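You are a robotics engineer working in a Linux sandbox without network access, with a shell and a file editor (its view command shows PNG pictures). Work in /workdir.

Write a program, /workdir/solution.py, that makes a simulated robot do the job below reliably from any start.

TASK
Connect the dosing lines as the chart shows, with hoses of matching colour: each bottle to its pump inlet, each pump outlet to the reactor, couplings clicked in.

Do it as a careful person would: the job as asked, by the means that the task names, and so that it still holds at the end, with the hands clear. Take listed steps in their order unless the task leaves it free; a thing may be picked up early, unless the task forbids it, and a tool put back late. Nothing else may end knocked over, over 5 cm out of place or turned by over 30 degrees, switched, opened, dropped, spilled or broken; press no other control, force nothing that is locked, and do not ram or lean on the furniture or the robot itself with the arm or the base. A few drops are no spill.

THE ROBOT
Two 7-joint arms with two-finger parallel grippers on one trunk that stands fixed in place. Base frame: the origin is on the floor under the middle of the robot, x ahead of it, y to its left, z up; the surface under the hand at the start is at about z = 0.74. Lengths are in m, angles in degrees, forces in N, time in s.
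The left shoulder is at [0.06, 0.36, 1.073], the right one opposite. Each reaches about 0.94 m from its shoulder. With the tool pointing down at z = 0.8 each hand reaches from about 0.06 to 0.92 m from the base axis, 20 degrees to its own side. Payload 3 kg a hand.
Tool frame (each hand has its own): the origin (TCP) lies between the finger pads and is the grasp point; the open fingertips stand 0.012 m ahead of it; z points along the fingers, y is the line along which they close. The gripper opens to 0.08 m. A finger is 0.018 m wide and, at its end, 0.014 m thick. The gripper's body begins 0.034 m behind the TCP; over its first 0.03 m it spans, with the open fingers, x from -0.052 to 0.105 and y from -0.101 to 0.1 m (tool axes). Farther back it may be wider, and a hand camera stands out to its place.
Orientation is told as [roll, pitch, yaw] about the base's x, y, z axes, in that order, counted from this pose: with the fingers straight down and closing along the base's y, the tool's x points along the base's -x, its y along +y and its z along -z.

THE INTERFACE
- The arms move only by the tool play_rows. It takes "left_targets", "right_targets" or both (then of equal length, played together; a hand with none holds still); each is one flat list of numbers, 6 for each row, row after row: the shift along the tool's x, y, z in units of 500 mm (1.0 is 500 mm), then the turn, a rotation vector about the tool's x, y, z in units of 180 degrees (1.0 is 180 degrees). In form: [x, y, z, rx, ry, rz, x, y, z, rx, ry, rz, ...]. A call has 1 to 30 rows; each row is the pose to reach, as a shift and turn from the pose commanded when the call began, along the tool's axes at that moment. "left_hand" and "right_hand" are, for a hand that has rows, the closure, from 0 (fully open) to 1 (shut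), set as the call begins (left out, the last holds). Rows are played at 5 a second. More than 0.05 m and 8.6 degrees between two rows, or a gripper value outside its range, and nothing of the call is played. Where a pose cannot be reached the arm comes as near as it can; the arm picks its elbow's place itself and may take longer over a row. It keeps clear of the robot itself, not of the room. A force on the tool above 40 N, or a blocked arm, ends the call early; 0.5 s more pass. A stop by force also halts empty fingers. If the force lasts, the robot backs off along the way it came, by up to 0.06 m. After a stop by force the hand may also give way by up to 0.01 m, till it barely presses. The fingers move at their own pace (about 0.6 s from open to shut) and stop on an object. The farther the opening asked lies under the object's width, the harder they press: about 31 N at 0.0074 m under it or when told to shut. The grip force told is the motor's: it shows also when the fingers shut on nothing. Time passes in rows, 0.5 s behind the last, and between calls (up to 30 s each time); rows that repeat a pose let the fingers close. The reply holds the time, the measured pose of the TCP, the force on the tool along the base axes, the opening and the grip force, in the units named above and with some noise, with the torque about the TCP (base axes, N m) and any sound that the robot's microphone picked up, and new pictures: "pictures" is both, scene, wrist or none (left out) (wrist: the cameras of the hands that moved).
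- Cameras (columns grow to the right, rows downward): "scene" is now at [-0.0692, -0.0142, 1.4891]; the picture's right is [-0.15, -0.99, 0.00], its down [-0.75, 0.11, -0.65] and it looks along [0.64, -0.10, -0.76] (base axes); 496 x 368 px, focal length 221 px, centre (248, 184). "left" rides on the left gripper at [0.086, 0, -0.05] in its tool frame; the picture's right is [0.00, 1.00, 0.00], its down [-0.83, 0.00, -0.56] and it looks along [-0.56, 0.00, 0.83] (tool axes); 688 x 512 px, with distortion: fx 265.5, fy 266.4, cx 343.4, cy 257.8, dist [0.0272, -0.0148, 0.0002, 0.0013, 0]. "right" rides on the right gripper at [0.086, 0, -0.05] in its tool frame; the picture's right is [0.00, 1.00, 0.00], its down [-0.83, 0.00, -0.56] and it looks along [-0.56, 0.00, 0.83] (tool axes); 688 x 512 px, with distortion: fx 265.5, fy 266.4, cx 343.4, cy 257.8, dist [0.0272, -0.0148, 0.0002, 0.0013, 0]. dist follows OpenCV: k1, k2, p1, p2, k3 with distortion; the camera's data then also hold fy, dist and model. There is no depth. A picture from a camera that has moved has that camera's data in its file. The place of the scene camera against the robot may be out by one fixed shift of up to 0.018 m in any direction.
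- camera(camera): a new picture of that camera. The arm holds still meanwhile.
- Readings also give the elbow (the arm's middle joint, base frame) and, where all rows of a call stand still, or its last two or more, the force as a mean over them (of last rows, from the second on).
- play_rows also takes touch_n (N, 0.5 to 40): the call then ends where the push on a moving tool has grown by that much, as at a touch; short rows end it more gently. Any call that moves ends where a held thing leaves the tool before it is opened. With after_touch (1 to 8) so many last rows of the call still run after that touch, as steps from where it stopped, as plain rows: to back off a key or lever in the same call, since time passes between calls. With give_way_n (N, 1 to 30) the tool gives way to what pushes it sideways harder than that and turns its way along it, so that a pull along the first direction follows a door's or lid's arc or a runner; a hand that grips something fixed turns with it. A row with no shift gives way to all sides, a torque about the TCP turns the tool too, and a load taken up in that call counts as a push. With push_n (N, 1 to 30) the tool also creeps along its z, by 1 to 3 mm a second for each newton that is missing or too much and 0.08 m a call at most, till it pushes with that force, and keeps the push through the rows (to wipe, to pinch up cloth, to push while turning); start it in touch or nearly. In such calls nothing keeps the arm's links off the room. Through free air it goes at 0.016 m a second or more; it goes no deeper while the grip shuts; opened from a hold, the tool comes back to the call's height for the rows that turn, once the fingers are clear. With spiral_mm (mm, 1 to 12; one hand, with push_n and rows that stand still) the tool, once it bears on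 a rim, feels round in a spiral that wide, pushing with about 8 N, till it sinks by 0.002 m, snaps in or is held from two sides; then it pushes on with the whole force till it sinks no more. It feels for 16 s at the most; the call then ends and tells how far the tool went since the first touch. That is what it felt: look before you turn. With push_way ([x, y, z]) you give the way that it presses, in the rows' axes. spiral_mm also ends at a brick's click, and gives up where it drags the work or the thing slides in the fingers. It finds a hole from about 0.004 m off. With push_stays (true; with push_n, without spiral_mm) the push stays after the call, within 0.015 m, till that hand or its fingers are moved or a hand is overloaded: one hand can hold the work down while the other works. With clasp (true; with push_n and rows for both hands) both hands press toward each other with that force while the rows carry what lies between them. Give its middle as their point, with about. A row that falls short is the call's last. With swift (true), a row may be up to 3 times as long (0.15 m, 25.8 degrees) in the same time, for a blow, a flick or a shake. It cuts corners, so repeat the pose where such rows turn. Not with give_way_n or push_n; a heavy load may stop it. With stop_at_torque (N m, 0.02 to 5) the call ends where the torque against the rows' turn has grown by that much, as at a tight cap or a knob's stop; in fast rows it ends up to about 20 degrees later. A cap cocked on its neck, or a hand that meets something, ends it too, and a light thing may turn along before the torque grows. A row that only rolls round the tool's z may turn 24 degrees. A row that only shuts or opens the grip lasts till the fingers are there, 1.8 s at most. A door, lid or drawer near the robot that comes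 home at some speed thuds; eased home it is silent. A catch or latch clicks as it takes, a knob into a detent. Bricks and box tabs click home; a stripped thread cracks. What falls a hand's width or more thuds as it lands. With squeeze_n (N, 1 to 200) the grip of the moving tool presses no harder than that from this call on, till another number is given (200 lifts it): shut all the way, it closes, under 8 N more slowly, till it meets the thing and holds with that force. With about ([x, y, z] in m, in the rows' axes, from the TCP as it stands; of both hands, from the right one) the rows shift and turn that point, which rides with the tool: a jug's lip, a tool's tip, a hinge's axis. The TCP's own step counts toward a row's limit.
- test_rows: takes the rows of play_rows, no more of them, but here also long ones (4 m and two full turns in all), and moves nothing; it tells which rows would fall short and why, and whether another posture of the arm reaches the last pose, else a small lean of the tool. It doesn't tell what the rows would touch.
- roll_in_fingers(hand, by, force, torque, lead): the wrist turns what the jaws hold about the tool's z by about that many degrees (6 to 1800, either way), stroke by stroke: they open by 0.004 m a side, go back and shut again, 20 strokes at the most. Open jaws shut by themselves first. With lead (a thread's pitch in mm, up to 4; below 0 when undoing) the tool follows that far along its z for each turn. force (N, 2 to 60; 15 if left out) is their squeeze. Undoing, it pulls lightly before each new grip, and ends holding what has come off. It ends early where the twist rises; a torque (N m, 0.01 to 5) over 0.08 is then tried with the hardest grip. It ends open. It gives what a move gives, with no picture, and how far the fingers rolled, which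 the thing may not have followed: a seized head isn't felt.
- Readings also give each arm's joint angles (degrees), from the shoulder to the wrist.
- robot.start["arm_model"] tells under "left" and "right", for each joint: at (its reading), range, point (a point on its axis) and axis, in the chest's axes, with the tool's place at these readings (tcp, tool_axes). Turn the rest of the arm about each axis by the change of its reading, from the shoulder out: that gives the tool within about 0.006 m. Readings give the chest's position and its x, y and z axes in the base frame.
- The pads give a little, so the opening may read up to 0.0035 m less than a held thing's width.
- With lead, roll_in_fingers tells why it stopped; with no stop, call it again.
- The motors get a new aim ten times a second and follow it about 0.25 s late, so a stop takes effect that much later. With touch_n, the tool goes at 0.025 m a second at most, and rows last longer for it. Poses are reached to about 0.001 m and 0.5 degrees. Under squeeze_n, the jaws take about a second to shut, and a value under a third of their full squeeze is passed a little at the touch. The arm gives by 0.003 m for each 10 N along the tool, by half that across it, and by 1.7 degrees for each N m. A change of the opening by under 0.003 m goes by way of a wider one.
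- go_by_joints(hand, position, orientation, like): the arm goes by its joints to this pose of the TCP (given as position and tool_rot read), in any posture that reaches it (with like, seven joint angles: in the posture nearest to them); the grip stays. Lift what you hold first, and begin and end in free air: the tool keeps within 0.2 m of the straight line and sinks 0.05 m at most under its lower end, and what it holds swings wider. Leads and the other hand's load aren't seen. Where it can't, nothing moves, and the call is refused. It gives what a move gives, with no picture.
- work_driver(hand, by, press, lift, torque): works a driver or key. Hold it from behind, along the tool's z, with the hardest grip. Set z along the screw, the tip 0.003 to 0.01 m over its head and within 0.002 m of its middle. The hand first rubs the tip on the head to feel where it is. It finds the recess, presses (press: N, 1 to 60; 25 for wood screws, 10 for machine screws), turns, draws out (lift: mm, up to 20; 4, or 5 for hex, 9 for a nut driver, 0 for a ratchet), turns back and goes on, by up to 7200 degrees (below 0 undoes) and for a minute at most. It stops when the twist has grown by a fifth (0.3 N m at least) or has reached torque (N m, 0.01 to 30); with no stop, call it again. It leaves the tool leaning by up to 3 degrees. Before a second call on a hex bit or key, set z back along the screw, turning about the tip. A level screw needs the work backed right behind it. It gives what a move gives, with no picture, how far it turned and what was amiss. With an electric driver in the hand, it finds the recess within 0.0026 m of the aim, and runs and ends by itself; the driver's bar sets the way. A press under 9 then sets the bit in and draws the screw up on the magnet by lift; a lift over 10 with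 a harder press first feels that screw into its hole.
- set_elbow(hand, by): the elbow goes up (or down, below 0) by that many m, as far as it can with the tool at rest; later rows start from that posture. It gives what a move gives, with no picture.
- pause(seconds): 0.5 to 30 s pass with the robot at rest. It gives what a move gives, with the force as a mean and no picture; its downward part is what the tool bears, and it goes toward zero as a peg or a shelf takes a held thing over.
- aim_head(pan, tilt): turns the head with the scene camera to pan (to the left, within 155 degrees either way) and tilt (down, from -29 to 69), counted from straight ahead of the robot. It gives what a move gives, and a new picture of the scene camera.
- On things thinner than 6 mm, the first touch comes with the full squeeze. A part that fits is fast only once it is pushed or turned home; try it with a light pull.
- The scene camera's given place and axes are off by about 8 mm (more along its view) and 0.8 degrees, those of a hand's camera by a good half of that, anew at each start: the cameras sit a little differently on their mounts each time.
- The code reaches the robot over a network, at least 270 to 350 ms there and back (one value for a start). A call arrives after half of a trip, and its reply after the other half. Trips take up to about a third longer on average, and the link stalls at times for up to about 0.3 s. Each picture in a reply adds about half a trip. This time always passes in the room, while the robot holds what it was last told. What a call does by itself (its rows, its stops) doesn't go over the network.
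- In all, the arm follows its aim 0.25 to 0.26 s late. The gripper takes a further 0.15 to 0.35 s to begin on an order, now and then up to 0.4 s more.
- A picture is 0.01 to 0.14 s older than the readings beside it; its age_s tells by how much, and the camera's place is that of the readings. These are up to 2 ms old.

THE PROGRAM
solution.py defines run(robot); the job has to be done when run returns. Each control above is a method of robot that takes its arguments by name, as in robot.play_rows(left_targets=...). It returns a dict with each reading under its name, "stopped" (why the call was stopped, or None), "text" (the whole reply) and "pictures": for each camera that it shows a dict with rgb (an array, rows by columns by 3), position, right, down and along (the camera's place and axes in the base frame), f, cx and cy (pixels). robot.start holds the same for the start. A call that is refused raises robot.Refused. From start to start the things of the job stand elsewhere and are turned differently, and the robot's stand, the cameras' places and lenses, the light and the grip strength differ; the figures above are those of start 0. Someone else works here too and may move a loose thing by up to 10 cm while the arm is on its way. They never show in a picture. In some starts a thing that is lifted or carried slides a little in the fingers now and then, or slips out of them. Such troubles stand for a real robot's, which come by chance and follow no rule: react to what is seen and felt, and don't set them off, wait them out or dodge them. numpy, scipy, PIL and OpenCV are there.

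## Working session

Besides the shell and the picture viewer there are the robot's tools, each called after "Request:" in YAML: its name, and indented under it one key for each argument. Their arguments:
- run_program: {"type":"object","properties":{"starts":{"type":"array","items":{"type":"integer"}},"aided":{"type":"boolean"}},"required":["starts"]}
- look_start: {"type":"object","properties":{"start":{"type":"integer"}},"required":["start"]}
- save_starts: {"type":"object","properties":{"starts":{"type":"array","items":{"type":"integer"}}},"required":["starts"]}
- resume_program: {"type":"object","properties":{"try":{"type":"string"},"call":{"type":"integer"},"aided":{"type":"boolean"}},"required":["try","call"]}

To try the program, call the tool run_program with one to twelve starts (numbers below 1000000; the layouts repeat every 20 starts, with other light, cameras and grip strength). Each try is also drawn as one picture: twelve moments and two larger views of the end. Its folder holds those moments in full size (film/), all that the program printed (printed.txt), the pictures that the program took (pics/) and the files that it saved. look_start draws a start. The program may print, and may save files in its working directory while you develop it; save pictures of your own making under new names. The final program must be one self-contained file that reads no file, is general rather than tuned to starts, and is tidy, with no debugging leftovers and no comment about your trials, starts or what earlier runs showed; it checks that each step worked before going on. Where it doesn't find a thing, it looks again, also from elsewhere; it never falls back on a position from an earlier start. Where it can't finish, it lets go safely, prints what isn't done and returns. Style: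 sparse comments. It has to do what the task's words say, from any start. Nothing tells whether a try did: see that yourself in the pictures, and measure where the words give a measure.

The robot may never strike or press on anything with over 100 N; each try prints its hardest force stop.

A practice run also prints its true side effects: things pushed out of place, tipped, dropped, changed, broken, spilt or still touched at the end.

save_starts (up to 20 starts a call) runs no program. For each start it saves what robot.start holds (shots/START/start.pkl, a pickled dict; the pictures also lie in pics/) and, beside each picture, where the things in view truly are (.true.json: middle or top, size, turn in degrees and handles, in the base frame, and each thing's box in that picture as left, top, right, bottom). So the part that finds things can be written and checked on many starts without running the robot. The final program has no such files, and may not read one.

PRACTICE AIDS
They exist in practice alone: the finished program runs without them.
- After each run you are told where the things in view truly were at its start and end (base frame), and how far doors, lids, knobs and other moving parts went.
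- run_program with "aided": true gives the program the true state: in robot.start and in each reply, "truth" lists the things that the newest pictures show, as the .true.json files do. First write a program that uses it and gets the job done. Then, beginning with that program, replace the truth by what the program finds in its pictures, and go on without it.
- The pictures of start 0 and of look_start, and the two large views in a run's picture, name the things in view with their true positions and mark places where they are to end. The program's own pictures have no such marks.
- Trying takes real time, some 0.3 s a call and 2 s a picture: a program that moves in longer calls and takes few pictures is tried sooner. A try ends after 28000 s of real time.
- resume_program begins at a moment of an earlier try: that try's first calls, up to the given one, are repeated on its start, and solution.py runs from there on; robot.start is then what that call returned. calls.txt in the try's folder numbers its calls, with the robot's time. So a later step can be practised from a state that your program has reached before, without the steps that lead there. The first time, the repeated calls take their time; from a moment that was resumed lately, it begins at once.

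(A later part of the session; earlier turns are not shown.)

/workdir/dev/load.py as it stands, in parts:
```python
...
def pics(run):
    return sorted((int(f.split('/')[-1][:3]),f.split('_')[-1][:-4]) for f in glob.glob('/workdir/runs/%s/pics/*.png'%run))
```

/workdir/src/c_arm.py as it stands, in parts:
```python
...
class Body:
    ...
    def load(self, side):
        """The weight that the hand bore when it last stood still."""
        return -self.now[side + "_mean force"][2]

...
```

```bash
cd /workdir; cat dev/tail.py dev/load.py dev/build.sh dev/mont.py; ls runs | tail -30; ls runs/019_start4; nproc; free -g
```

```text
# ---- development only
import copy, glob, pickle, sys, time
np.set_printoptions(linewidth=250, suppress=True, precision=4)
_call, _n, _log, _job = Body.call, [0], [], []


def _logged(self, control, **a):
    who = [f.f_code.co_name for f in (sys._getframe(k) for k in range(1, 6)) if f.f_code.co_name not in ("move", "tried", "<listcomp>", "wrapped", "_logged", "swing", "grip")][:2]
    r = _call(self, control, **a)
    _n[0] += 1
    sides = [s for s in SIDES if s + "_targets" in a or s in (a.get("hand"), a.get("camera"))]
    stop = (r.get("stopped") or "")
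    for k, v in (("it sank and bears again", "SANK"), ("changed by as much as was asked", "TOUCH")):
        stop = v if k in stop else stop
    if control not in ("camera", "test_rows"):
        print("  #%d %.1f %s%s" % (_n[0], self.now["clock"], "/".join(who[::-1]), "~" * (control == "go_by_joints")), " ".join("%s %s q%s F%s g%.4f" % (s[0], np.round(self.now[s + "_position"], 3), np.round(self.joints(s)).astype(int), np.round(self.now[s + "_contact_force"]).astype(int), self.gap(s)) for s in sides),
              r.get("heard") or "", stop[:250], [v for k, v in r.items() if "since the first" in k] or "", flush=True)
    j = _job[0]
    state = dict(held=dict(j.held), azimuth=dict(j.azimuth), unfit=set(j.unfit), plugged=j.rig and [set(l.plugged) for l in j.rig.lines])
    _log.append((_n[0], control, who, {k: v for k, v in self.now.items() if k not in ("pictures", "arm_model", "text")}, state))
    return r


Body.call = _logged


def _true(job, colour, shoulder, axis):
    k = [t for t in job.body.now.get("truth", []) if t["name"] == colour + " coupling"]
    if not k:
        return ""
    t = min(k, key=lambda t: np.linalg.norm(np.array(t["centre"]) - shoulder))
    return "err %s true tilt %s" % (((shoulder - 0.006 * axis - t["centre"]) * 1000).round(1), t.get("tilt"))


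def _wrap(cls, name, after):
    f = getattr(cls, name)

    def wrapped(self, *a, **k):
        r = f(self, *a, **k)
        after(self, r, *a)
        return r
    setattr(cls, name, wrapped)


def _measured(j, r, side, colour):
    p, A = j.body.pose(side)
    sh, sl = j.held[side]
    print("    held #%d" % _n[0], side, "s %.4f out %.4f slant %.1f" % (sh @ turn(Y, sl)[:, 2], -sh @ turn(Y, sl)[:, 0], sl), _true(j, colour, p + A @ sh, A @ turn(Y, sl)[:, 2]), "q", np.round([q for q, _ in _q[-4:]], 2),
          "seen", [("%.4f %.1f" % (-x[0] @ turn(Y, sl)[:, 0], x[1])) for x in [j.seat(side, max(_q, key=lambda q: q[0])[1])]][0])
    del _q[:]


_q, _fit = [], fit_coupling


def fit_coupling(*a):
    r = _fit(*a)
    _q.append((r[1], r[0]))
    return r


def _sighted(j, r, side, colour, *a):
    print("    sight #%d" % _n[0], r[0], "tilt %.1f" % np.degrees(np.arccos(-r[1][2, 2])), _true(j, colour, r[0], r[1][:, 2]), "q %.2f" % max(q for q, _ in _q))
    del _q[:]


_wrap(Job, "measure", _measured)
_wrap(Job, "sight", _sighted)
_wrap(Job, "survey", lambda j, r: print("RIG", j.rig.centre, *[(1000 * j.body.fix[s]).round(1) for s in SIDES]))
_wrap(Job, "choose_azimuths", lambda j, r, line: print("LINE", line, j.azimuth, "wall", time.strftime("%H:%M:%S")))
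_wrap(Job, "choose_pick", lambda j, r, line, hoses: print("    pick #%d" % _n[0], [(h[0][:2].round(3).tolist(), len(h)) for h in hoses], r and (r[0], r[1][0], r[2:])))
_wrap(Arm, "best_start", lambda j, r, *a: sys._getframe(2).f_code.co_name in ("hand_over", "unplug") and print("    posture", r[0].round(), round(r[1])))


def _resumed(robot):
    now = dict(robot.start)
    saved = pickle.load(open("/workdir/runs/%s/log.pkl" % RESUME[0], "rb"))
    hits = [l for l in saved["log"] if l[0] == RESUME[1]]
    _log.extend(l for l in saved["log"] if l[0] <= RESUME[1])
    print("RESUMED", RESUME, hits[0][3]["left_position"], now["left_position"], hits[0][3]["right_position"], now["right_position"])
    robot.start = saved["start"]
    job = Job(robot)
    job.body.now.update(now)
    job.body.fix, job.rig = saved["fix"], Rig(saved["ports"])
    state = hits[0][4]
    job.held, job.azimuth, job.unfit = state["held"], state["azimuth"], state["unfit"]
    for line, plugged in zip(job.rig.lines, state["plugged"]):
        line.plugged = plugged
    _n[0] = hits[0][0]
    return job


def run(robot):
    print("wall", time.strftime("%H:%M:%S"))
    fresh = robot.start["clock"] == 0
    job = Job(robot) if fresh else _resumed(robot)
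    _job.append(job)
    try:
        (globals().get("fresh_run", Job.run) if fresh else resumed_run)(job)
    finally:
        print("wall", time.strftime("%H:%M:%S"))
        start = dict(robot.start, pictures={s: {"position": robot.start["pictures"][s]["position"]} for s in SIDES})
        pickle.dump(dict(start=start, fix=job.body.fix, ports=job.rig and [(l.colour, p) for l in job.rig.lines for p in l.ports.values()], log=_log), open("log.pkl", "wb"))
import glob,pickle,time,json
for f in sorted(glob.glob('/workdir/src/*.py')): exec(compile(open(f).read(),f,'exec'))
np.set_printoptions(linewidth=220,suppress=True,precision=3)
L_,C_,lay=pickle.load(open('/workdir/dev/layouts.pkl','rb'))
class Fake:
    Refused=Exception
    def __init__(s,n): s.start=pickle.load(open('/workdir/shots/%d/start.pkl'%n,'rb'))
    def test_rows(s,**k): return {'text':'ok'}
def fakejob(n):
    j=Job(Fake(n)); x=lay[n][0]
    cols='red red red red yellow yellow blue blue yellow yellow blue blue'.split()
    j.rig=Rig([(c,np.array([x[0],x[1],0.8533])+turn(Z,x[2])@(p*[1,1,0])) for c,p in zip(cols,L_)])
    return j
from PIL import Image
def pic(run,n,side):
    f=glob.glob('/workdir/runs/%s/pics/%03d_%s.png'%(run,n,side))[0]
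    d=json.load(open(f[:-4]+'.json')); d['rgb']=np.array(Image.open(f).convert('RGB')); return d
def pics(run):
    return sorted((int(f.split('/')[-1][:3]),f.split('_')[-1][:-4]) for f in glob.glob('/workdir/runs/%s/pics/*.png'%run))
#!/bin/sh
cd /workdir; cat src/*.py "$@" > solution.py; python3 -m py_compile solution.py && wc -l solution.py; rm -rf __pycache__
import sys
from PIL import Image, ImageDraw
# usage: mont.py out cols scale file[:x0,y0,x1,y1] ...
out,cols,sc=sys.argv[1],int(sys.argv[2]),float(sys.argv[3])
ims=[]
for f in sys.argv[4:]:
    n,_,c=f.partition(':')
    im=Image.open(n).convert('RGB')
    if c: im=im.crop(tuple(map(int,c.split(','))))
    im=im.resize((int(im.width*sc),int(im.height*sc)),Image.BICUBIC)
    ImageDraw.Draw(im).text((3,3),n.split('/')[-1],fill=(255,0,255))
    ims.append(im)
w=max(i.width for i in ims);h=max(i.height for i in ims)
W=Image.new('RGB',(w*cols,h*((len(ims)+cols-1)//cols)))
for k,i in enumerate(ims): W.paste(i,((k%cols)*w,(k//cols)*h))
W.save(out)
004_start0
005_start0
006_start0
007_start0
008_start0
009_start0
010_start0
011_start0
012_start0
013_start7
014_start7
015_start0
016_start12
016b
017_start12
018_start10
018_start3
018_start7
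019_start0
019_start1
019_start10
019_start12
019_start14
019_start2
019_start4
019_start5
019_start6
019_start7
019_start8
019_start9
calls.txt
film
film.png
log.pkl
pics
printed.txt
solution.py
2
               total        used        free      shared  buff/cache   available
Mem:               3           0           3           0           0           3
Swap:              0           0           0
```

```bash
cd /workdir; for d in runs/019_start*; do echo "== $d $(wc -l < $d/printed.txt)"; grep -v '^ *#\|^  ' $d/printed.txt | cut -c1-160 | uniq -c | head -60; done | head -300
```

```text
== runs/019_start0 334
      1 wall 02:26:27
      1 RIG [ 0.6501 -0.137   0.8515] [-5.1 -2.8  0.5  8.4  7.4  7.5 -0.   0.5 -0.3] [-0.3  1.3 -0.6  0.6  5.5  9.1 -0.3 -0.6 -1.9]
      1 LINE blue line on the left of the pump {'right': 155, 'left': 95} wall 02:27:29
      1 LINE blue line on the right of the pump {'left': 160, 'right': 95} wall 02:32:29
      1 LINE yellow line on the left of the pump {'right': 145, 'left': 95} wall 02:36:49
      1 LINE yellow line on the right of the pump {'left': 165, 'right': 55} wall 02:40:16
      1 LINE red line on the left of the pump {'right': 145, 'left': 95} wall 02:44:08
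      1 LINE red line on the right of the pump {'left': 165, 'right': 95} wall 02:48:47
      1 wall 02:53:20
== runs/019_start1 391
      1 wall 02:27:07
      1 RIG [0.5444 0.0142 0.8519] [ 1.8  3.9  8.3  2.3 -7.6 -2.9  0.6  0.4  0.3] [ -0.2   2.9 -10.4   1.9  -4.9   3.5   0.3   0.7  -1.6]
      1 LINE blue line on the right of the pump {'left': 155, 'right': 95} wall 02:28:19
      1 the coupling has slid in the left hand
      3 no click
      1 the coupling does not click in
      2 no click
      1 LINE blue line on the left of the pump {'right': 160, 'left': 95} wall 02:40:34
      8 the hose no longer lies where it was seen
      1 LINE yellow line on the right of the pump {'left': 140, 'right': 55} wall 02:43:34
      8 the hose no longer lies where it was seen
      1 LINE yellow line on the left of the pump {'right': 145, 'left': 95} wall 02:46:59
      8 the hose no longer lies where it was seen
      1 LINE red line on the right of the pump {'left': 140, 'right': 95} wall 02:50:34
      1 LINE red line on the left of the pump {'right': 165, 'left': 95} wall 02:54:02
      8 no hose found that can be gripped
      1 Not done: the blue line on the left of the pump.
      1 Not done: the yellow line on the right of the pump.
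      1 Not done: the yellow line on the left of the pump.
      1 Not done: the red line on the left of the pump.
      1 wall 02:56:57
== runs/019_start10 340
      1 wall 02:27:11
      1 RIG [ 0.545  -0.1242  0.8518] [-1.2  0.5 -2.5  0.3  7.9 -2.7 -0.1  0.3 -0.4] [ 2.3  4.  -0.1 -2.7  0.7 10.4 -0.2 -0.3 -1.6]
      1 LINE blue line on the left of the pump {'right': 160, 'left': 95} wall 02:28:23
      1 LINE blue line on the right of the pump {'left': 160, 'right': 85} wall 02:33:07
      1 LINE yellow line on the left of the pump {'right': 145, 'left': 95} wall 02:37:52
      1 LINE yellow line on the right of the pump {'left': 155, 'right': 55} wall 02:41:19
      1 LINE red line on the left of the pump {'right': 135, 'left': 95} wall 02:45:33
      1 LINE red line on the right of the pump {'left': 160, 'right': 95} wall 02:49:56
      1 wall 02:54:20
== runs/019_start12 318
      1 wall 02:26:29
      1 RIG [0.5388 0.0201 0.8517] [-2.9  2.4 -4.  -2.3 -0.8  3.  -0.4 -0.7  0.1] [-6.8  5.  -6.8  0.6 -2.1  1.1  1.1 -0.8 -2.5]
      1 LINE blue line on the right of the pump {'left': 155, 'right': 95} wall 02:27:32
      1 LINE blue line on the left of the pump {'right': 160, 'left': 95} wall 02:32:22
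      1 LINE yellow line on the right of the pump {'left': 145, 'right': 55} wall 02:36:49
      1 LINE yellow line on the left of the pump {'right': 165, 'left': 95} wall 02:41:17
      8 no hose found that can be gripped
      1 LINE red line on the right of the pump {'left': 135, 'right': 95} wall 02:42:13
      1 LINE red line on the left of the pump {'right': 145, 'left': 95} wall 02:45:50
      1 Not done: the yellow line on the left of the pump.
      1 wall 02:50:27
== runs/019_start14 324
      1 wall 02:26:01
      1 RIG [ 0.5365 -0.1504  0.8516] [-1.8 -3.6 13.6 -5.2  0.7  1.3  0.7  0.6 -0.3] [ 0.2  1.2 -6.7 -4.1 -2.2  1.6 -0.6  1.1 -2.1]
      1 LINE blue line on the left of the pump {'right': 155, 'left': 95} wall 02:26:55
      8 the hose no longer lies where it was seen
      1 LINE blue line on the right of the pump {'left': 155, 'right': 95} wall 02:30:42
      8 the hose no longer lies where it was seen
      1 LINE yellow line on the left of the pump {'right': 140, 'left': 95} wall 02:33:56
      1 LINE yellow line on the right of the pump {'left': 165, 'right': 95} wall 02:39:20
      8 no hose found that can be gripped
      1 LINE red line on the left of the pump {'right': 135, 'left': 95} wall 02:41:38
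      1 LINE red line on the right of the pump {'left': 145, 'right': 95} wall 02:45:14
      1 Not done: the blue line on the left of the pump.
      1 Not done: the blue line on the right of the pump.
      1 Not done: the yellow line on the right of the pump.
      1 wall 02:50:18
== runs/019_start2 344
      1 wall 02:27:05
      1 RIG [ 0.5516 -0.0332  0.8518] [-0.6  2.7 -5.4 -0.8 -3.3  1.2 -0.4 -0.2 -0. ] [-0.  -0.3 -7.  -4.3 -1.8 -4.1  0.4 -1.  -2.2]
      1 LINE blue line on the left of the pump {'right': 155, 'left': 95} wall 02:28:13
      1 LINE blue line on the right of the pump {'left': 160, 'right': 95} wall 02:32:53
      1 LINE yellow line on the left of the pump {'right': 145, 'left': 95} wall 02:37:17
      1 LINE yellow line on the right of the pump {'left': 165, 'right': 55} wall 02:40:53
      1 LINE red line on the left of the pump {'right': 140, 'left': 95} wall 02:44:46
      1 LINE red line on the right of the pump {'left': 165, 'right': 95} wall 02:49:03
      1 wall 02:53:32
== runs/019_start4 330
      1 wall 02:27:09
      1 RIG [ 0.5401 -0.0145  0.8522] [ 5.9  3.5 -1.2 -8.  -0.8  7.6  0.1 -0.4 -0. ] [  2.1   4.1   0.6   2.5 -10.9   0.6   1.   -0.2  -1.8]
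      1 LINE blue line on the left of the pump {'right': 160, 'left': 95} wall 02:28:24
      1 LINE blue line on the right of the pump {'left': 160, 'right': 95} wall 02:33:08
      1 LINE yellow line on the left of the pump {'right': 145, 'left': 95} wall 02:38:03
      1 LINE yellow line on the right of the pump {'left': 165, 'right': 55} wall 02:42:06
      8 no hose found that can be gripped
      1 LINE red line on the left of the pump {'right': 140, 'left': 95} wall 02:45:01
      1 no click
      1 LINE red line on the right of the pump {'left': 145, 'right': 95} wall 02:50:28
      1 Not done: the yellow line on the right of the pump.
      1 wall 02:54:45
== runs/019_start5 323
      1 wall 02:26:00
      1 RIG [ 0.5392 -0.0294  0.8518] [-2.6 -1.1 -8.9 -0.4  0.7  2.5  0.9  0.1 -0.2] [-3.8 -0.2  2.8 -4.7  1.7 -4.3  0.3  1.1 -2.1]
      1 LINE blue line on the left of the pump {'right': 155, 'left': 95} wall 02:26:52
      1 LINE blue line on the right of the pump {'left': 160, 'right': 95} wall 02:31:49
      1 LINE yellow line on the left of the pump {'right': 145, 'left': 95} wall 02:36:48
      1 LINE yellow line on the right of the pump {'left': 165, 'right': 55} wall 02:41:37
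      8 no hose found that can be gripped
      1 LINE red line on the left of the pump {'right': 135, 'left': 95} wall 02:44:25
      1 LINE red line on the right of the pump {'left': 165, 'right': 95} wall 02:49:07
      8 the hose no longer lies where it was seen
      1 Not done: the yellow line on the right of the pump.
      1 Not done: the red line on the right of the pump.
      1 wall 02:52:48
== runs/019_start6 326
      1 wall 02:26:01
      1 RIG [ 0.5393 -0.03    0.8518] [ -0.6   3.5 -10.2   5.6  -2.9   1.1   0.1   0.6  -0.2] [ 1.7 -2.  -9.2  0.1 -0.2  6.4 -0.7  0.  -2.1]
      1 LINE blue line on the left of the pump {'right': 155, 'left': 95} wall 02:26:52
      1 LINE blue line on the right of the pump {'left': 160, 'right': 95} wall 02:31:58
      1 LINE yellow line on the left of the pump {'right': 145, 'left': 95} wall 02:36:53
      1 LINE yellow line on the right of the pump {'left': 165, 'right': 55} wall 02:41:42
      8 no hose found that can be gripped
      1 LINE red line on the left of the pump {'right': 135, 'left': 95} wall 02:43:05
      1 LINE red line on the right of the pump {'left': 165, 'right': 95} wall 02:47:04
      1 Not done: the yellow line on the right of the pump.
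      1 wall 02:51:43
== runs/019_start7 328
      1 wall 02:26:28
      1 RIG [ 0.5361 -0.2027  0.8518] [-0.2 -2.6  0.4 -3.1  2.1  3.1  0.6  0.6  0.1] [ 3.1 -0.3 -5.   4.9 -3.5  0.8 -0.4  0.7 -2.3]
      1 LINE blue line on the left of the pump {'right': 155, 'left': 95} wall 02:27:32
      1 LINE blue line on the right of the pump {'left': 160, 'right': 85} wall 02:32:29
      1 LINE yellow line on the left of the pump {'right': 145, 'left': 95} wall 02:37:28
      1 LINE yellow line on the right of the pump {'left': 165, 'right': 55} wall 02:40:54
      8 no hose found that can be gripped
      1 LINE red line on the left of the pump {'right': 140, 'left': 95} wall 02:42:41
      1 LINE red line on the right of the pump {'left': 165, 'right': 95} wall 02:48:00
      1 Not done: the yellow line on the right of the pump.
      1 wall 02:53:15
== runs/019_start8 329
      1 wall 02:26:29
      1 RIG [ 0.5408 -0.176   0.8518] [ 3.3  1.9 -4.7  0.6 -1.   7.8 -0.3 -0.3 -0.1] [ 0.7  0.7  7.5 -5.7 -4.8  4.   0.8 -0.6 -2.2]
      1 LINE blue line on the left of the pump {'right': 155, 'left': 95} wall 02:27:31
      1 LINE blue line on the right of the pump {'left': 160, 'right': 95} wall 02:33:06
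      1 LINE yellow line on the left of the pump {'right': 145, 'left': 95} wall 02:37:38
      1 LINE yellow line on the right of the pump {'left': 165, 'right': 55} wall 02:41:18
      8 no hose found that can be gripped
      1 LINE red line on the left of the pump {'right': 140, 'left': 95} wall 02:44:39
      1 the hose no longer lies where it was seen
      1 LINE red line on the right of the pump {'left': 165, 'right': 95} wall 02:49:17
      1 Not done: the yellow line on the right of the pump.
      1 wall 02:53:26
== runs/019_start9 347
      1 wall 02:26:00
      1 RIG [0.5389 0.0203 0.8517] [-2.5  1.   1.2 -6.8 -2.6  7.5  0.   0.7 -0.4] [ 2.   3.3 -0.9  7.   3.1  7.  -0.7  0.1 -2.2]
      1 LINE blue line on the right of the pump {'left': 155, 'right': 95} wall 02:26:53
      1 LINE blue line on the left of the pump {'right': 160, 'left': 95} wall 02:31:56
      1 LINE yellow line on the right of the pump {'left': 145, 'right': 55} wall 02:37:08
      4 the hose no longer lies where it was seen
      1 LINE yellow line on the left of the pump {'right': 165, 'left': 95} wall 02:42:13
      8 no hose found that can be gripped
      1 LINE red line on the right of the pump {'left': 135, 'right': 95} wall 02:43:16
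      1 LINE red line on the left of the pump {'right': 145, 'left': 95} wall 02:47:21
      1 Not done: the yellow line on the left of the pump.
      1 wall 02:52:38
```

```bash
cd /workdir; for d in runs/019_start{1,4,5,6,7,8,9,12,14}; do echo "== $d"; grep '^LINE\|    pick' $d/printed.txt | cut -c1-200 | sed 's/ wall.*//' | awk '/^LINE/{print; n=0; next} {n++; if(n<=2) print}'; done
```

```text
== runs/019_start1
LINE blue line on the right of the pump {'left': 155, 'right': 95}
    pick #26 [([0.38, 0.469], 37), ([0.364, -0.403], 77), ([0.353, -0.028], 77), ([0.385, 0.104], 27)] ('left', array([0.3803, 0.4687, 0.75  ]), (0.06, 0))
LINE blue line on the left of the pump {'right': 160, 'left': 95}
    pick #149 [([0.364, -0.403], 77), ([0.355, -0.028], 77)] ('left', array([ 0.3547, -0.0282,  0.75  ]), (0.06, 15))
    pick #160 [([0.362, -0.402], 76), ([0.353, -0.032], 76)] ('left', array([ 0.3533, -0.0318,  0.75  ]), (0.06, 15))
LINE yellow line on the right of the pump {'left': 140, 'right': 55}
    pick #254 [([0.308, -0.036], 39), ([0.34, 0.093], 78), ([0.332, 0.471], 78), ([0.314, -0.405], 77), ([0.308, -0.03], 77), ([0.338, 0.1], 28)] ('left', array([ 0.3076, -0.0299,  0.75  ]), (0.06, 15
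    pick #268 [([0.307, -0.036], 38), ([0.341, 0.093], 78), ([0.332, 0.471], 78), ([0.316, -0.403], 77), ([0.306, -0.028], 77), ([0.337, 0.103], 27)] ('left', array([ 0.3059, -0.0279,  0.75  ]), (0.06
LINE yellow line on the left of the pump {'right': 145, 'left': 95}
    pick #368 [([0.309, -0.035], 39), ([0.341, 0.093], 78), ([0.331, 0.471], 78), ([0.316, -0.403], 77), ([0.307, -0.028], 77), ([0.338, 0.1], 28)] ('left', array([ 0.3071, -0.0277,  0.75  ]), (0.06, 
    pick #382 [([0.31, -0.035], 39), ([0.341, 0.093], 78), ([0.331, 0.471], 78), ([0.314, -0.405], 78), ([0.307, -0.027], 78), ([0.338, 0.103], 28)] ('left', array([ 0.3066, -0.0265,  0.75  ]), (0.06,
LINE red line on the right of the pump {'left': 140, 'right': 95}
    pick #476 [([0.286, 0.093], 77), ([0.286, 0.468], 77), ([0.401, -0.034], 40), ([0.41, -0.402], 77), ([0.401, -0.028], 77)] ('right', array([ 0.4095, -0.4023,  0.75  ]), (0.06, 0))
LINE red line on the left of the pump {'right': 165, 'left': 95}
    pick #540 [([0.286, 0.093], 77), ([0.285, 0.468], 77)] None
    pick #556 [([0.296, 0.096], 77), ([0.286, 0.469], 77)] None
== runs/019_start4
LINE blue line on the left of the pump {'right': 160, 'left': 95}
    pick #26 [([0.353, -0.022], 46), ([0.395, 0.432], 77), ([0.382, 0.058], 77), ([0.346, -0.015], 77), ([0.351, -0.389], 77), ([0.381, 0.064], 33)] ('left', array([0.3945, 0.4323, 0.75  ]), (0.06, 0)
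LINE blue line on the right of the pump {'left': 160, 'right': 95}
    pick #87 [([0.351, -0.022], 46), ([0.355, -0.018], 76), ([0.349, -0.388], 76)] ('left', array([ 0.3508, -0.0218,  0.75  ]), (0.1, 15))
LINE yellow line on the left of the pump {'right': 145, 'left': 95}
    pick #143 [([0.306, -0.023], 45), ([0.34, 0.435], 77), ([0.335, 0.059], 77), ([0.3, -0.39], 67), ([0.334, 0.067], 32)] ('left', array([ 0.3056, -0.0226,  0.75  ]), (0.06, 0))
LINE yellow line on the right of the pump {'left': 165, 'right': 55}
    pick #201 [([0.349, 0.433], 77), ([0.335, 0.059], 77), ([0.336, 0.064], 32)] None
    pick #211 [([0.349, 0.433], 77), ([0.335, 0.059], 77), ([0.336, 0.064], 32)] None
LINE red line on the left of the pump {'right': 140, 'left': 95}
    pick #282 [([0.302, 0.435], 77), ([0.287, 0.061], 77), ([0.397, -0.022], 46), ([0.4, -0.015], 77), ([0.396, -0.39], 77)] ('right', array([ 0.3964, -0.3896,  0.75  ]), (0.06, 0))
LINE red line on the right of the pump {'left': 145, 'right': 95}
    pick #345 [([0.302, 0.435], 77), ([0.288, 0.061], 77)] ('right', array([0.2883, 0.0611, 0.75  ]), (0.045, 15))
== runs/019_start5
LINE blue line on the left of the pump {'right': 155, 'left': 95}
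    pick #25 [([0.347, -0.1], 31), ([0.404, 0.39], 78), ([0.386, 0.014], 78), ([0.358, -0.472], 77), ([0.343, -0.097], 77), ([0.387, 0.024], 37)] ('left', array([0.4035, 0.3903, 0.75  ]), (0.06, 0))
LINE blue line on the right of the pump {'left': 160, 'right': 95}
    pick #83 [([0.345, -0.099], 31), ([0.358, -0.472], 77), ([0.342, -0.097], 77)] ('left', array([ 0.3449, -0.0995,  0.75  ]), (0.06, 15))
LINE yellow line on the left of the pump {'right': 145, 'left': 95}
    pick #143 [([0.356, 0.39], 77), ([0.338, 0.016], 77), ([0.308, -0.474], 78), ([0.297, -0.096], 78), ([0.338, 0.027], 36)] ('left', array([ 0.2967, -0.0964,  0.75  ]), (0.045, 15))
LINE yellow line on the right of the pump {'left': 165, 'right': 55}
    pick #205 [([0.356, 0.393], 78), ([0.338, 0.016], 78), ([0.34, 0.029], 36)] None
    pick #215 [([0.356, 0.393], 78), ([0.338, 0.016], 78), ([0.339, 0.029], 36)] None
LINE red line on the left of the pump {'right': 135, 'left': 95}
    pick #283 [([0.31, 0.394], 77), ([0.29, 0.02], 77), ([0.393, -0.102], 31), ([0.292, 0.03], 35), ([0.403, -0.472], 77), ([0.391, -0.097], 77)] ('right', array([ 0.4027, -0.4717,  0.75  ]), (0.06, 0
LINE red line on the right of the pump {'left': 165, 'right': 95}
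    pick #343 [([0.308, 0.393], 77), ([0.291, 0.019], 77), ([0.292, 0.029], 35)] ('right', array([0.2911, 0.0193, 0.75  ]), (0.06, 15))
    pick #357 [([0.31, 0.394], 77), ([0.29, 0.02], 77), ([0.292, 0.029], 35)] ('right', array([0.2901, 0.0197, 0.75  ]), (0.06, 15))
== runs/019_start6
LINE blue line on the left of the pump {'right': 155, 'left': 95}
    pick #25 [([0.354, -0.087], 34), ([0.401, 0.381], 77), ([0.397, 0.006], 77), ([0.343, -0.078], 78), ([0.333, -0.456], 78), ([0.4, 0.011], 37)] ('left', array([0.4015, 0.3805, 0.75  ]), (0.06, 0))
LINE blue line on the right of the pump {'left': 160, 'right': 95}
    pick #84 [([0.349, -0.088], 34), ([0.352, -0.08], 77), ([0.333, -0.454], 77)] ('left', array([ 0.3517, -0.0804,  0.75  ]), (0.06, 15))
LINE yellow line on the left of the pump {'right': 145, 'left': 95}
    pick #145 [([0.305, -0.087], 33), ([0.346, 0.381], 77), ([0.35, 0.007], 77), ([0.302, -0.081], 77), ([0.287, -0.454], 77), ([0.35, 0.013], 33)] ('left', array([ 0.302 , -0.0808,  0.75  ]), (0.06, 
LINE yellow line on the right of the pump {'left': 165, 'right': 55}
    pick #202 [([0.346, 0.381], 77), ([0.351, 0.007], 77), ([0.35, 0.014], 36)] None
    pick #207 [([0.346, 0.381], 77), ([0.351, 0.007], 77), ([0.35, 0.014], 31)] None
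LINE red line on the left of the pump {'right': 135, 'left': 95}
    pick #246 [([0.302, 0.002], 77), ([0.304, 0.378], 77), ([0.396, -0.092], 33), ([0.309, 0.014], 35), ([0.4, -0.083], 77), ([0.382, -0.456], 77)] ('right', array([ 0.3816, -0.4564,  0.75  ]), (0.06,
LINE red line on the right of the pump {'left': 165, 'right': 95}
    pick #302 [([0.308, 0.006], 77), ([0.304, 0.379], 77), ([0.309, 0.012], 35)] ('right', array([0.3077, 0.0057, 0.75  ]), (0.045, 0))
== runs/019_start7
LINE blue line on the left of the pump {'right': 155, 'left': 95}
    pick #25 [([0.327, -0.214], 45), ([0.401, 0.246], 78), ([0.385, -0.133], 78), ([0.337, -0.582], 78), ([0.326, -0.204], 78), ([0.388, -0.126], 31)] ('left', array([0.4014, 0.2456, 0.75  ]), (0.06, 
LINE blue line on the right of the pump {'left': 160, 'right': 85}
    pick #79 [([0.326, -0.214], 45), ([0.347, -0.582], 78), ([0.326, -0.205], 78)] ('right', array([ 0.3471, -0.5817,  0.75  ]), (0.045, 15))
LINE yellow line on the left of the pump {'right': 145, 'left': 95}
    pick #138 [([0.353, 0.246], 77), ([0.338, -0.128], 77), ([0.301, -0.583], 69), ([0.34, -0.121], 27)] ('left', array([0.3528, 0.2462, 0.75  ]), (0.06, 0))
LINE yellow line on the right of the pump {'left': 165, 'right': 55}
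    pick #195 [([0.301, -0.582], 69), ([0.284, -0.249], 69)] None
    pick #203 [([0.301, -0.582], 69), ([0.284, -0.249], 69)] None
LINE red line on the left of the pump {'right': 140, 'left': 95}
    pick #258 [([0.307, 0.247], 77), ([0.291, -0.128], 77), ([0.375, -0.215], 45), ([0.395, -0.579], 77), ([0.376, -0.205], 77)] ('right', array([ 0.3945, -0.5793,  0.75  ]), (0.06, 0))
LINE red line on the right of the pump {'left': 165, 'right': 95}
    pick #318 [([0.308, 0.246], 77), ([0.291, -0.128], 77)] ('left', array([0.3076, 0.2464, 0.75  ]), (0.06, -15))
== runs/019_start8
LINE blue line on the left of the pump {'right': 155, 'left': 95}
    pick #26 [([0.342, -0.233], 35), ([0.391, 0.244], 78), ([0.381, -0.135], 78), ([0.344, -0.222], 78), ([0.333, -0.6], 78), ([0.38, -0.125], 39)] ('left', array([0.3907, 0.2437, 0.75  ]), (0.06, 0))
LINE blue line on the right of the pump {'left': 160, 'right': 95}
    pick #83 [([0.341, -0.233], 35), ([0.344, -0.222], 78), ([0.333, -0.6], 78)] ('left', array([ 0.3435, -0.2217,  0.75  ]), (0.045, 15))
LINE yellow line on the left of the pump {'right': 145, 'left': 95}
    pick #138 [([0.294, -0.233], 34), ([0.343, 0.244], 77), ([0.334, -0.131], 77), ([0.298, -0.224], 77), ([0.286, -0.599], 77), ([0.333, -0.122], 38)] ('left', array([0.3427, 0.2436, 0.75  ]), (0.06,
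LINE yellow line on the right of the pump {'left': 165, 'right': 55}
    pick #202 [([0.292, -0.232], 34), ([0.287, -0.221], 77), ([0.287, -0.597], 77)] None
    pick #218 [([0.294, -0.232], 34), ([0.287, -0.221], 77), ([0.287, -0.597], 77)] None
LINE red line on the left of the pump {'right': 140, 'left': 95}
    pick #324 [([0.296, 0.243], 77), ([0.285, -0.131], 77), ([0.388, -0.236], 34), ([0.389, -0.222], 78), ([0.38, -0.6], 78)] ('right', array([ 0.2847, -0.1311,  0.75  ]), (0.06, 15))
    pick #335 [([0.295, 0.243], 77), ([0.284, -0.131], 77), ([0.388, -0.235], 35), ([0.391, -0.225], 77), ([0.381, -0.599], 77)] ('right', array([ 0.3807, -0.5992,  0.75  ]), (0.06, -15))
LINE red line on the right of the pump {'left': 165, 'right': 95}
    pick #395 [([0.295, 0.243], 77), ([0.285, -0.131], 77), ([0.292, -0.123], 37)] ('left', array([0.295 , 0.2434, 0.75  ]), (0.06, -15))
== runs/019_start9
LINE blue line on the right of the pump {'left': 155, 'right': 95}
    pick #28 [([0.352, -0.023], 39), ([0.391, 0.057], 78), ([0.376, 0.435], 78), ([0.353, -0.015], 77), ([0.346, -0.389], 77), ([0.384, 0.067], 38)] ('left', array([0.3757, 0.4348, 0.75  ]), (0.06, -1
LINE blue line on the left of the pump {'right': 160, 'left': 95}
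    pick #92 [([0.348, -0.025], 39), ([0.353, -0.012], 78), ([0.347, -0.39], 78)] ('left', array([ 0.3531, -0.0123,  0.75  ]), (0.08, 15))
LINE yellow line on the right of the pump {'left': 145, 'right': 55}
    pick #151 [([0.308, -0.025], 38), ([0.343, 0.056], 77), ([0.329, 0.431], 77), ([0.305, -0.018], 76), ([0.301, -0.388], 76), ([0.335, 0.246], 38), ([0.337, 0.066], 38)] ('left', array([0.3346, 0.24
    pick #162 [([0.343, 0.056], 77), ([0.328, 0.431], 77), ([0.307, -0.017], 77), ([0.302, -0.391], 77), ([0.337, 0.064], 39)] ('left', array([ 0.3069, -0.0174,  0.75  ]), (0.06, 15))
LINE yellow line on the left of the pump {'right': 165, 'left': 95}
    pick #246 [([0.343, 0.056], 77), ([0.328, 0.431], 77), ([0.337, 0.067], 38)] None
    pick #250 [([0.343, 0.056], 77), ([0.328, 0.431], 77), ([0.337, 0.067], 38)] None
LINE red line on the right of the pump {'left': 135, 'right': 95}
    pick #281 [([0.29, 0.051], 78), ([0.282, 0.431], 78), ([0.396, -0.027], 38), ([0.401, -0.015], 77), ([0.394, -0.39], 77)] ('right', array([ 0.3944, -0.3895,  0.75  ]), (0.06, 0))
LINE red line on the left of the pump {'right': 145, 'left': 95}
    pick #337 [([0.293, 0.051], 78), ([0.282, 0.43], 78)] ('right', array([0.2926, 0.0507, 0.75  ]), (0.06, 15))
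== runs/019_start12
LINE blue line on the right of the pump {'left': 155, 'right': 95}
    pick #25 [([0.344, -0.03], 37), ([0.404, 0.057], 77), ([0.393, 0.431], 77), ([0.356, -0.393], 77), ([0.34, -0.019], 77), ([0.396, 0.065], 38)] ('left', array([0.3927, 0.4311, 0.75  ]), (0.06, 0))
LINE blue line on the left of the pump {'right': 160, 'left': 95}
    pick #84 [([0.344, -0.029], 37), ([0.356, -0.393], 77), ([0.34, -0.019], 77)] ('left', array([ 0.3405, -0.0191,  0.75  ]), (0.06, 15))
LINE yellow line on the right of the pump {'left': 145, 'right': 55}
    pick #140 [([0.356, 0.057], 77), ([0.345, 0.431], 77), ([0.308, -0.396], 77), ([0.293, -0.022], 77), ([0.35, 0.067], 37)] ('left', array([ 0.2933, -0.0222,  0.75  ]), (0.06, 15))
LINE yellow line on the left of the pump {'right': 165, 'left': 95}
    pick #192 [([0.355, 0.057], 77), ([0.345, 0.431], 77), ([0.351, 0.067], 37)] None
    pick #196 [([0.355, 0.057], 77), ([0.345, 0.431], 77), ([0.351, 0.066], 37)] None
LINE red line on the right of the pump {'left': 135, 'right': 95}
    pick #227 [([0.31, 0.056], 77), ([0.299, 0.431], 77), ([0.389, -0.029], 37), ([0.307, 0.065], 37), ([0.403, -0.394], 77), ([0.388, -0.019], 77)] ('right', array([ 0.4027, -0.3937,  0.75  ]), (0.06
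LINE red line on the left of the pump {'right': 145, 'left': 95}
    pick #285 [([0.31, 0.056], 77), ([0.3, 0.43], 77), ([0.306, 0.064], 37)] ('right', array([0.306 , 0.0645, 0.75  ]), (0.06, 15))
== runs/019_start14
LINE blue line on the left of the pump {'right': 155, 'left': 95}
    pick #31 [([0.342, -0.195], 40), ([0.352, -0.564], 78), ([0.337, -0.187], 78), ([0.393, -0.078], 31)] ('left', array([ 0.3369, -0.1868,  0.75  ]), (0.06, 15))
    pick #39 [([0.341, -0.198], 40), ([0.38, 0.309], 84), ([0.352, -0.565], 77), ([0.339, -0.19], 77), ([0.392, -0.078], 31)] ('left', array([0.38  , 0.3087, 0.75  ]), (0.06, 0))
LINE blue line on the right of the pump {'left': 155, 'right': 95}
    pick #114 [([0.339, -0.198], 40), ([0.407, -0.096], 84), ([0.385, 0.311], 84), ([0.352, -0.564], 77), ([0.338, -0.19], 77), ([0.393, -0.08], 32)] ('left', array([0.385 , 0.3112, 0.75  ]), (0.06, 0
    pick #122 [([0.337, -0.198], 40), ([0.406, -0.096], 84), ([0.382, 0.31], 84), ([0.353, -0.564], 77), ([0.337, -0.19], 77), ([0.393, -0.078], 31)] ('left', array([0.3816, 0.31  , 0.75  ]), (0.06, 0
LINE yellow line on the left of the pump {'right': 140, 'left': 95}
    pick #201 [([0.341, -0.087], 77), ([0.329, 0.286], 77), ([0.304, -0.564], 75), ([0.292, -0.201], 75), ([0.344, -0.078], 31)] ('left', array([0.3288, 0.2856, 0.75  ]), (0.06, -15))
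LINE yellow line on the right of the pump {'left': 165, 'right': 95}
    pick #262 [([0.302, -0.567], 76), ([0.292, -0.198], 76)] None
    pick #273 [([0.302, -0.567], 76), ([0.292, -0.198], 76)] None
LINE red line on the left of the pump {'right': 135, 'left': 95}
    pick #346 [([0.302, -0.09], 77), ([0.282, 0.284], 77), ([0.389, -0.198], 40), ([0.3, -0.079], 30), ([0.398, -0.564], 77), ([0.387, -0.19], 77)] ('right', array([ 0.3978, -0.5642,  0.75  ]), (0.06,
LINE red line on the right of the pump {'left': 145, 'right': 95}
    pick #406 [([0.301, -0.09], 77), ([0.281, 0.283], 77), ([0.299, -0.081], 31)] ('right', array([ 0.301 , -0.0904,  0.75  ]), (0.06, 15))
```

```bash
cd /workdir; grep -n -i "force\|blocked" runs/019_start*/printed.txt | cut -c1-330 | head -20; head -c 1500 runs/019_start1/calls.txt; ls runs/019_start1/pics | head -30
```

```text
runs/019_start2/printed.txt:22:  #30 60.4 work/pick l [0.395 0.305 0.758] q[ 12  17   1 163  15   0 -96] F[ 0 -1 -1] g0.0283  stopped in row 5 (left hand): the force on the tool passed its limit at 40 N (the readings are from after the stop); the commanded pose is now the measured one 
runs/019_start6/printed.txt:21:  #29 58.1 work/pick l [0.398 0.292 0.758] q[ 14  18   0 162  12   0 -88] F[0 1 0] g0.0279  stopped in row 5 (left hand): the force on the tool passed its limit at 40 N (the readings are from after the stop); the commanded pose is now the measured one 
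runs/019_start7/printed.txt:278:  #322 586.4 work/pick l [0.3   0.152 0.76 ] q[ 22  16  15 158 -47  22  -7] F[-1  1  0] g0.0277  stopped in row 5 (left hand): the force on the tool passed its limit at 40 N (the readings are from after the stop); the commanded pose is now the measured one 
1 1.2 s play_rows
2 5.1 s go_by_joints
3 8.7 s play_rows
4 9.1 s camera
5 12.9 s play_rows
6 13.2 s camera
7 16.5 s play_rows
8 16.9 s camera
9 20.1 s play_rows
10 20.4 s camera
11 22.5 s play_rows
12 27.4 s go_by_joints
13 30.9 s play_rows
14 31.2 s camera
15 35.0 s play_rows
16 35.4 s camera
17 38.6 s play_rows
18 38.9 s camera
19 42.4 s play_rows
20 42.7 s camera
21 45.5 s go_by_joints
22 47.3 s play_rows
23 51.7 s go_by_joints
24 52.0 s camera
25 52.5 s camera
26 53.1 s test_rows
27 56.0 s play_rows
28 56.3 s camera
29 58.9 s play_rows
30 60.8 s play_rows
31 61.9 s play_rows
32 65.1 s play_rows
33 68.3 s play_rows
34 71.4 s play_rows
35 73.3 s go_by_joints
36 75.5 s play_rows
37 75.9 s camera
38 78.2 s play_rows
39 78.6 s camera
40 80.8 s play_rows
41 81.1 s camera
42 83.5 s play_rows
43 83.9 s camera
44 86.2 s play_rows
45 87.8 s play_rows
46 89.7 s play_rows
47 91.9 s play_rows
48 94.7 s go_by_joints
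49 96.9 s play_rows
50 97.2 s camera
51 99.9 s play_rows
52 100.2 s camera
53 102.5 s play_rows
54 102.9 s camera
55 104.7 s play_rows
56 106.7 s play_rows
57 107.1 s camera
58 111.4 s play_rows
59 111.7 s camera
60 115.0 s play_rows
61 117.8 s play_rows
62 119.4 s play_rows
63 121.2 s play_rows
64 123.3 s play_rows
65 124.5 s play_rows
66 126.3 s go_by_joints
67 128.5 s play_rows
68 128.8 s camera
69 131.4 s play_rows
70 131.8 s camera
71 134.0 s play_rows
72 134.3 s camera
73 135.1 s camera
74 136.8 s play_rows
75 138.8 s play_rows
76 139.1 s camera
77 143.8 s play_rows
7000_left.json
000_left.png
000_right.json
000_right.png
000_scene.json
000_scene.png
005_left.json
005_left.png
008_left.json
008_left.png
010_left.json
010_left.png
013_left.json
013_left.png
018_right.json
018_right.png
021_right.json
021_right.png
023_right.json
023_right.png
026_right.json
026_right.png
031_left.json
031_left.png
032_right.json
032_right.png
035_left.json
035_left.png
047_right.json
047_right.png
```

```bash
cd /workdir; cat > dev/rl.py <<'EOF'
exec(open('/workdir/dev/load.py').read())
def runlog(run): return pickle.load(open('/workdir/runs/%s/log.pkl'%run,'rb'))
def camlist(run):
    """call number -> (picture number, side)"""
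    L=runlog(run); cams=[l for l in L['log'] if l[1]=='camera']
    ps=[p for p in pics(run) if p[0]>0]
    assert len(ps)>=len(cams)-1,(len(ps),len(cams))
    return L,{c[0]:p for c,p in zip(cams,ps)}
EOF
python3 - <<'EOF'
exec(open('/workdir/dev/rl.py').read())
for run,a in (('019_start1',149),('019_start1',254),('019_start5',343),('019_start14',31),('019_start14',39),('019_start9',151),('019_start8',324)):
    L,m=camlist(run)
    print(run,[(l[0],l[2][0],m[l[0]]) for l in L['log'] if l[1]=='camera' and a-12<l[0]<a+5], len(m), len(pics(run)))
EOF
grep -h "TOUCH" runs/019_start*/printed.txt | awk '{print $7}' | sort | uniq -c
```

```text
019_start1 [(144, 'look', (175, 'left')), (145, 'look', (176, 'right')), (151, 'look', (183, 'left'))] 144 147
019_start1 [(246, 'look', (283, 'left')), (247, 'look', (284, 'right')), (256, 'look', (294, 'left'))] 144 147
019_start5 [(335, 'look', (380, 'left')), (336, 'look', (381, 'right')), (345, 'look', (390, 'right'))] 111 114
019_start14 [(20, 'look', (25, 'right')), (24, 'look', (31, 'left')), (25, 'look', (32, 'right')), (33, 'look', (41, 'left'))] 118 121
019_start14 [(33, 'look', (41, 'left')), (37, 'look', (46, 'left')), (38, 'look', (47, 'right')), (41, 'look', (51, 'left'))] 118 121
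019_start9 [(144, 'look', (173, 'left')), (145, 'look', (175, 'right')), (153, 'look', (183, 'left'))] 112 115
019_start8 [(319, 'look', (359, 'left')), (320, 'look', (360, 'right')), (326, 'look', (366, 'right'))] 102 105
      1 -0.014
      1 -0.098
      1 -0.112
      1 -0.125
      1 -0.127
      1 -0.138
      1 -0.142
      1 -0.16
      1 -0.169
      2 -0.179
      1 -0.181
      1 -0.197
      1 -0.246
      1 -0.271
      1 -0.297
      1 -0.298
      1 -0.302
      1 -0.307
      1 -0.31
      1 -0.341
      1 -0.365
      1 -0.38
      1 -0.448
      1 -0.46
      2 -0.464
      1 -0.47
      1 -0.487
      1 -0.505
      1 -0.508
     14 0.758]
      9 0.76
```

```bash
cd /workdir; python3 dev/mont.py /tmp/m.png 3 0.8 runs/019_start1/pics/183_left.png runs/019_start1/pics/294_left.png runs/019_start5/pics/390_right.png runs/019_start14/pics/041_left.png runs/019_start14/pics/051_left.png runs/019_start9/pics/183_left.png runs/019_start8/pics/366_right.png runs/019_start14/pics/031_left.png runs/019_start1/pics/175_left.png
```

```text
(no output)
```

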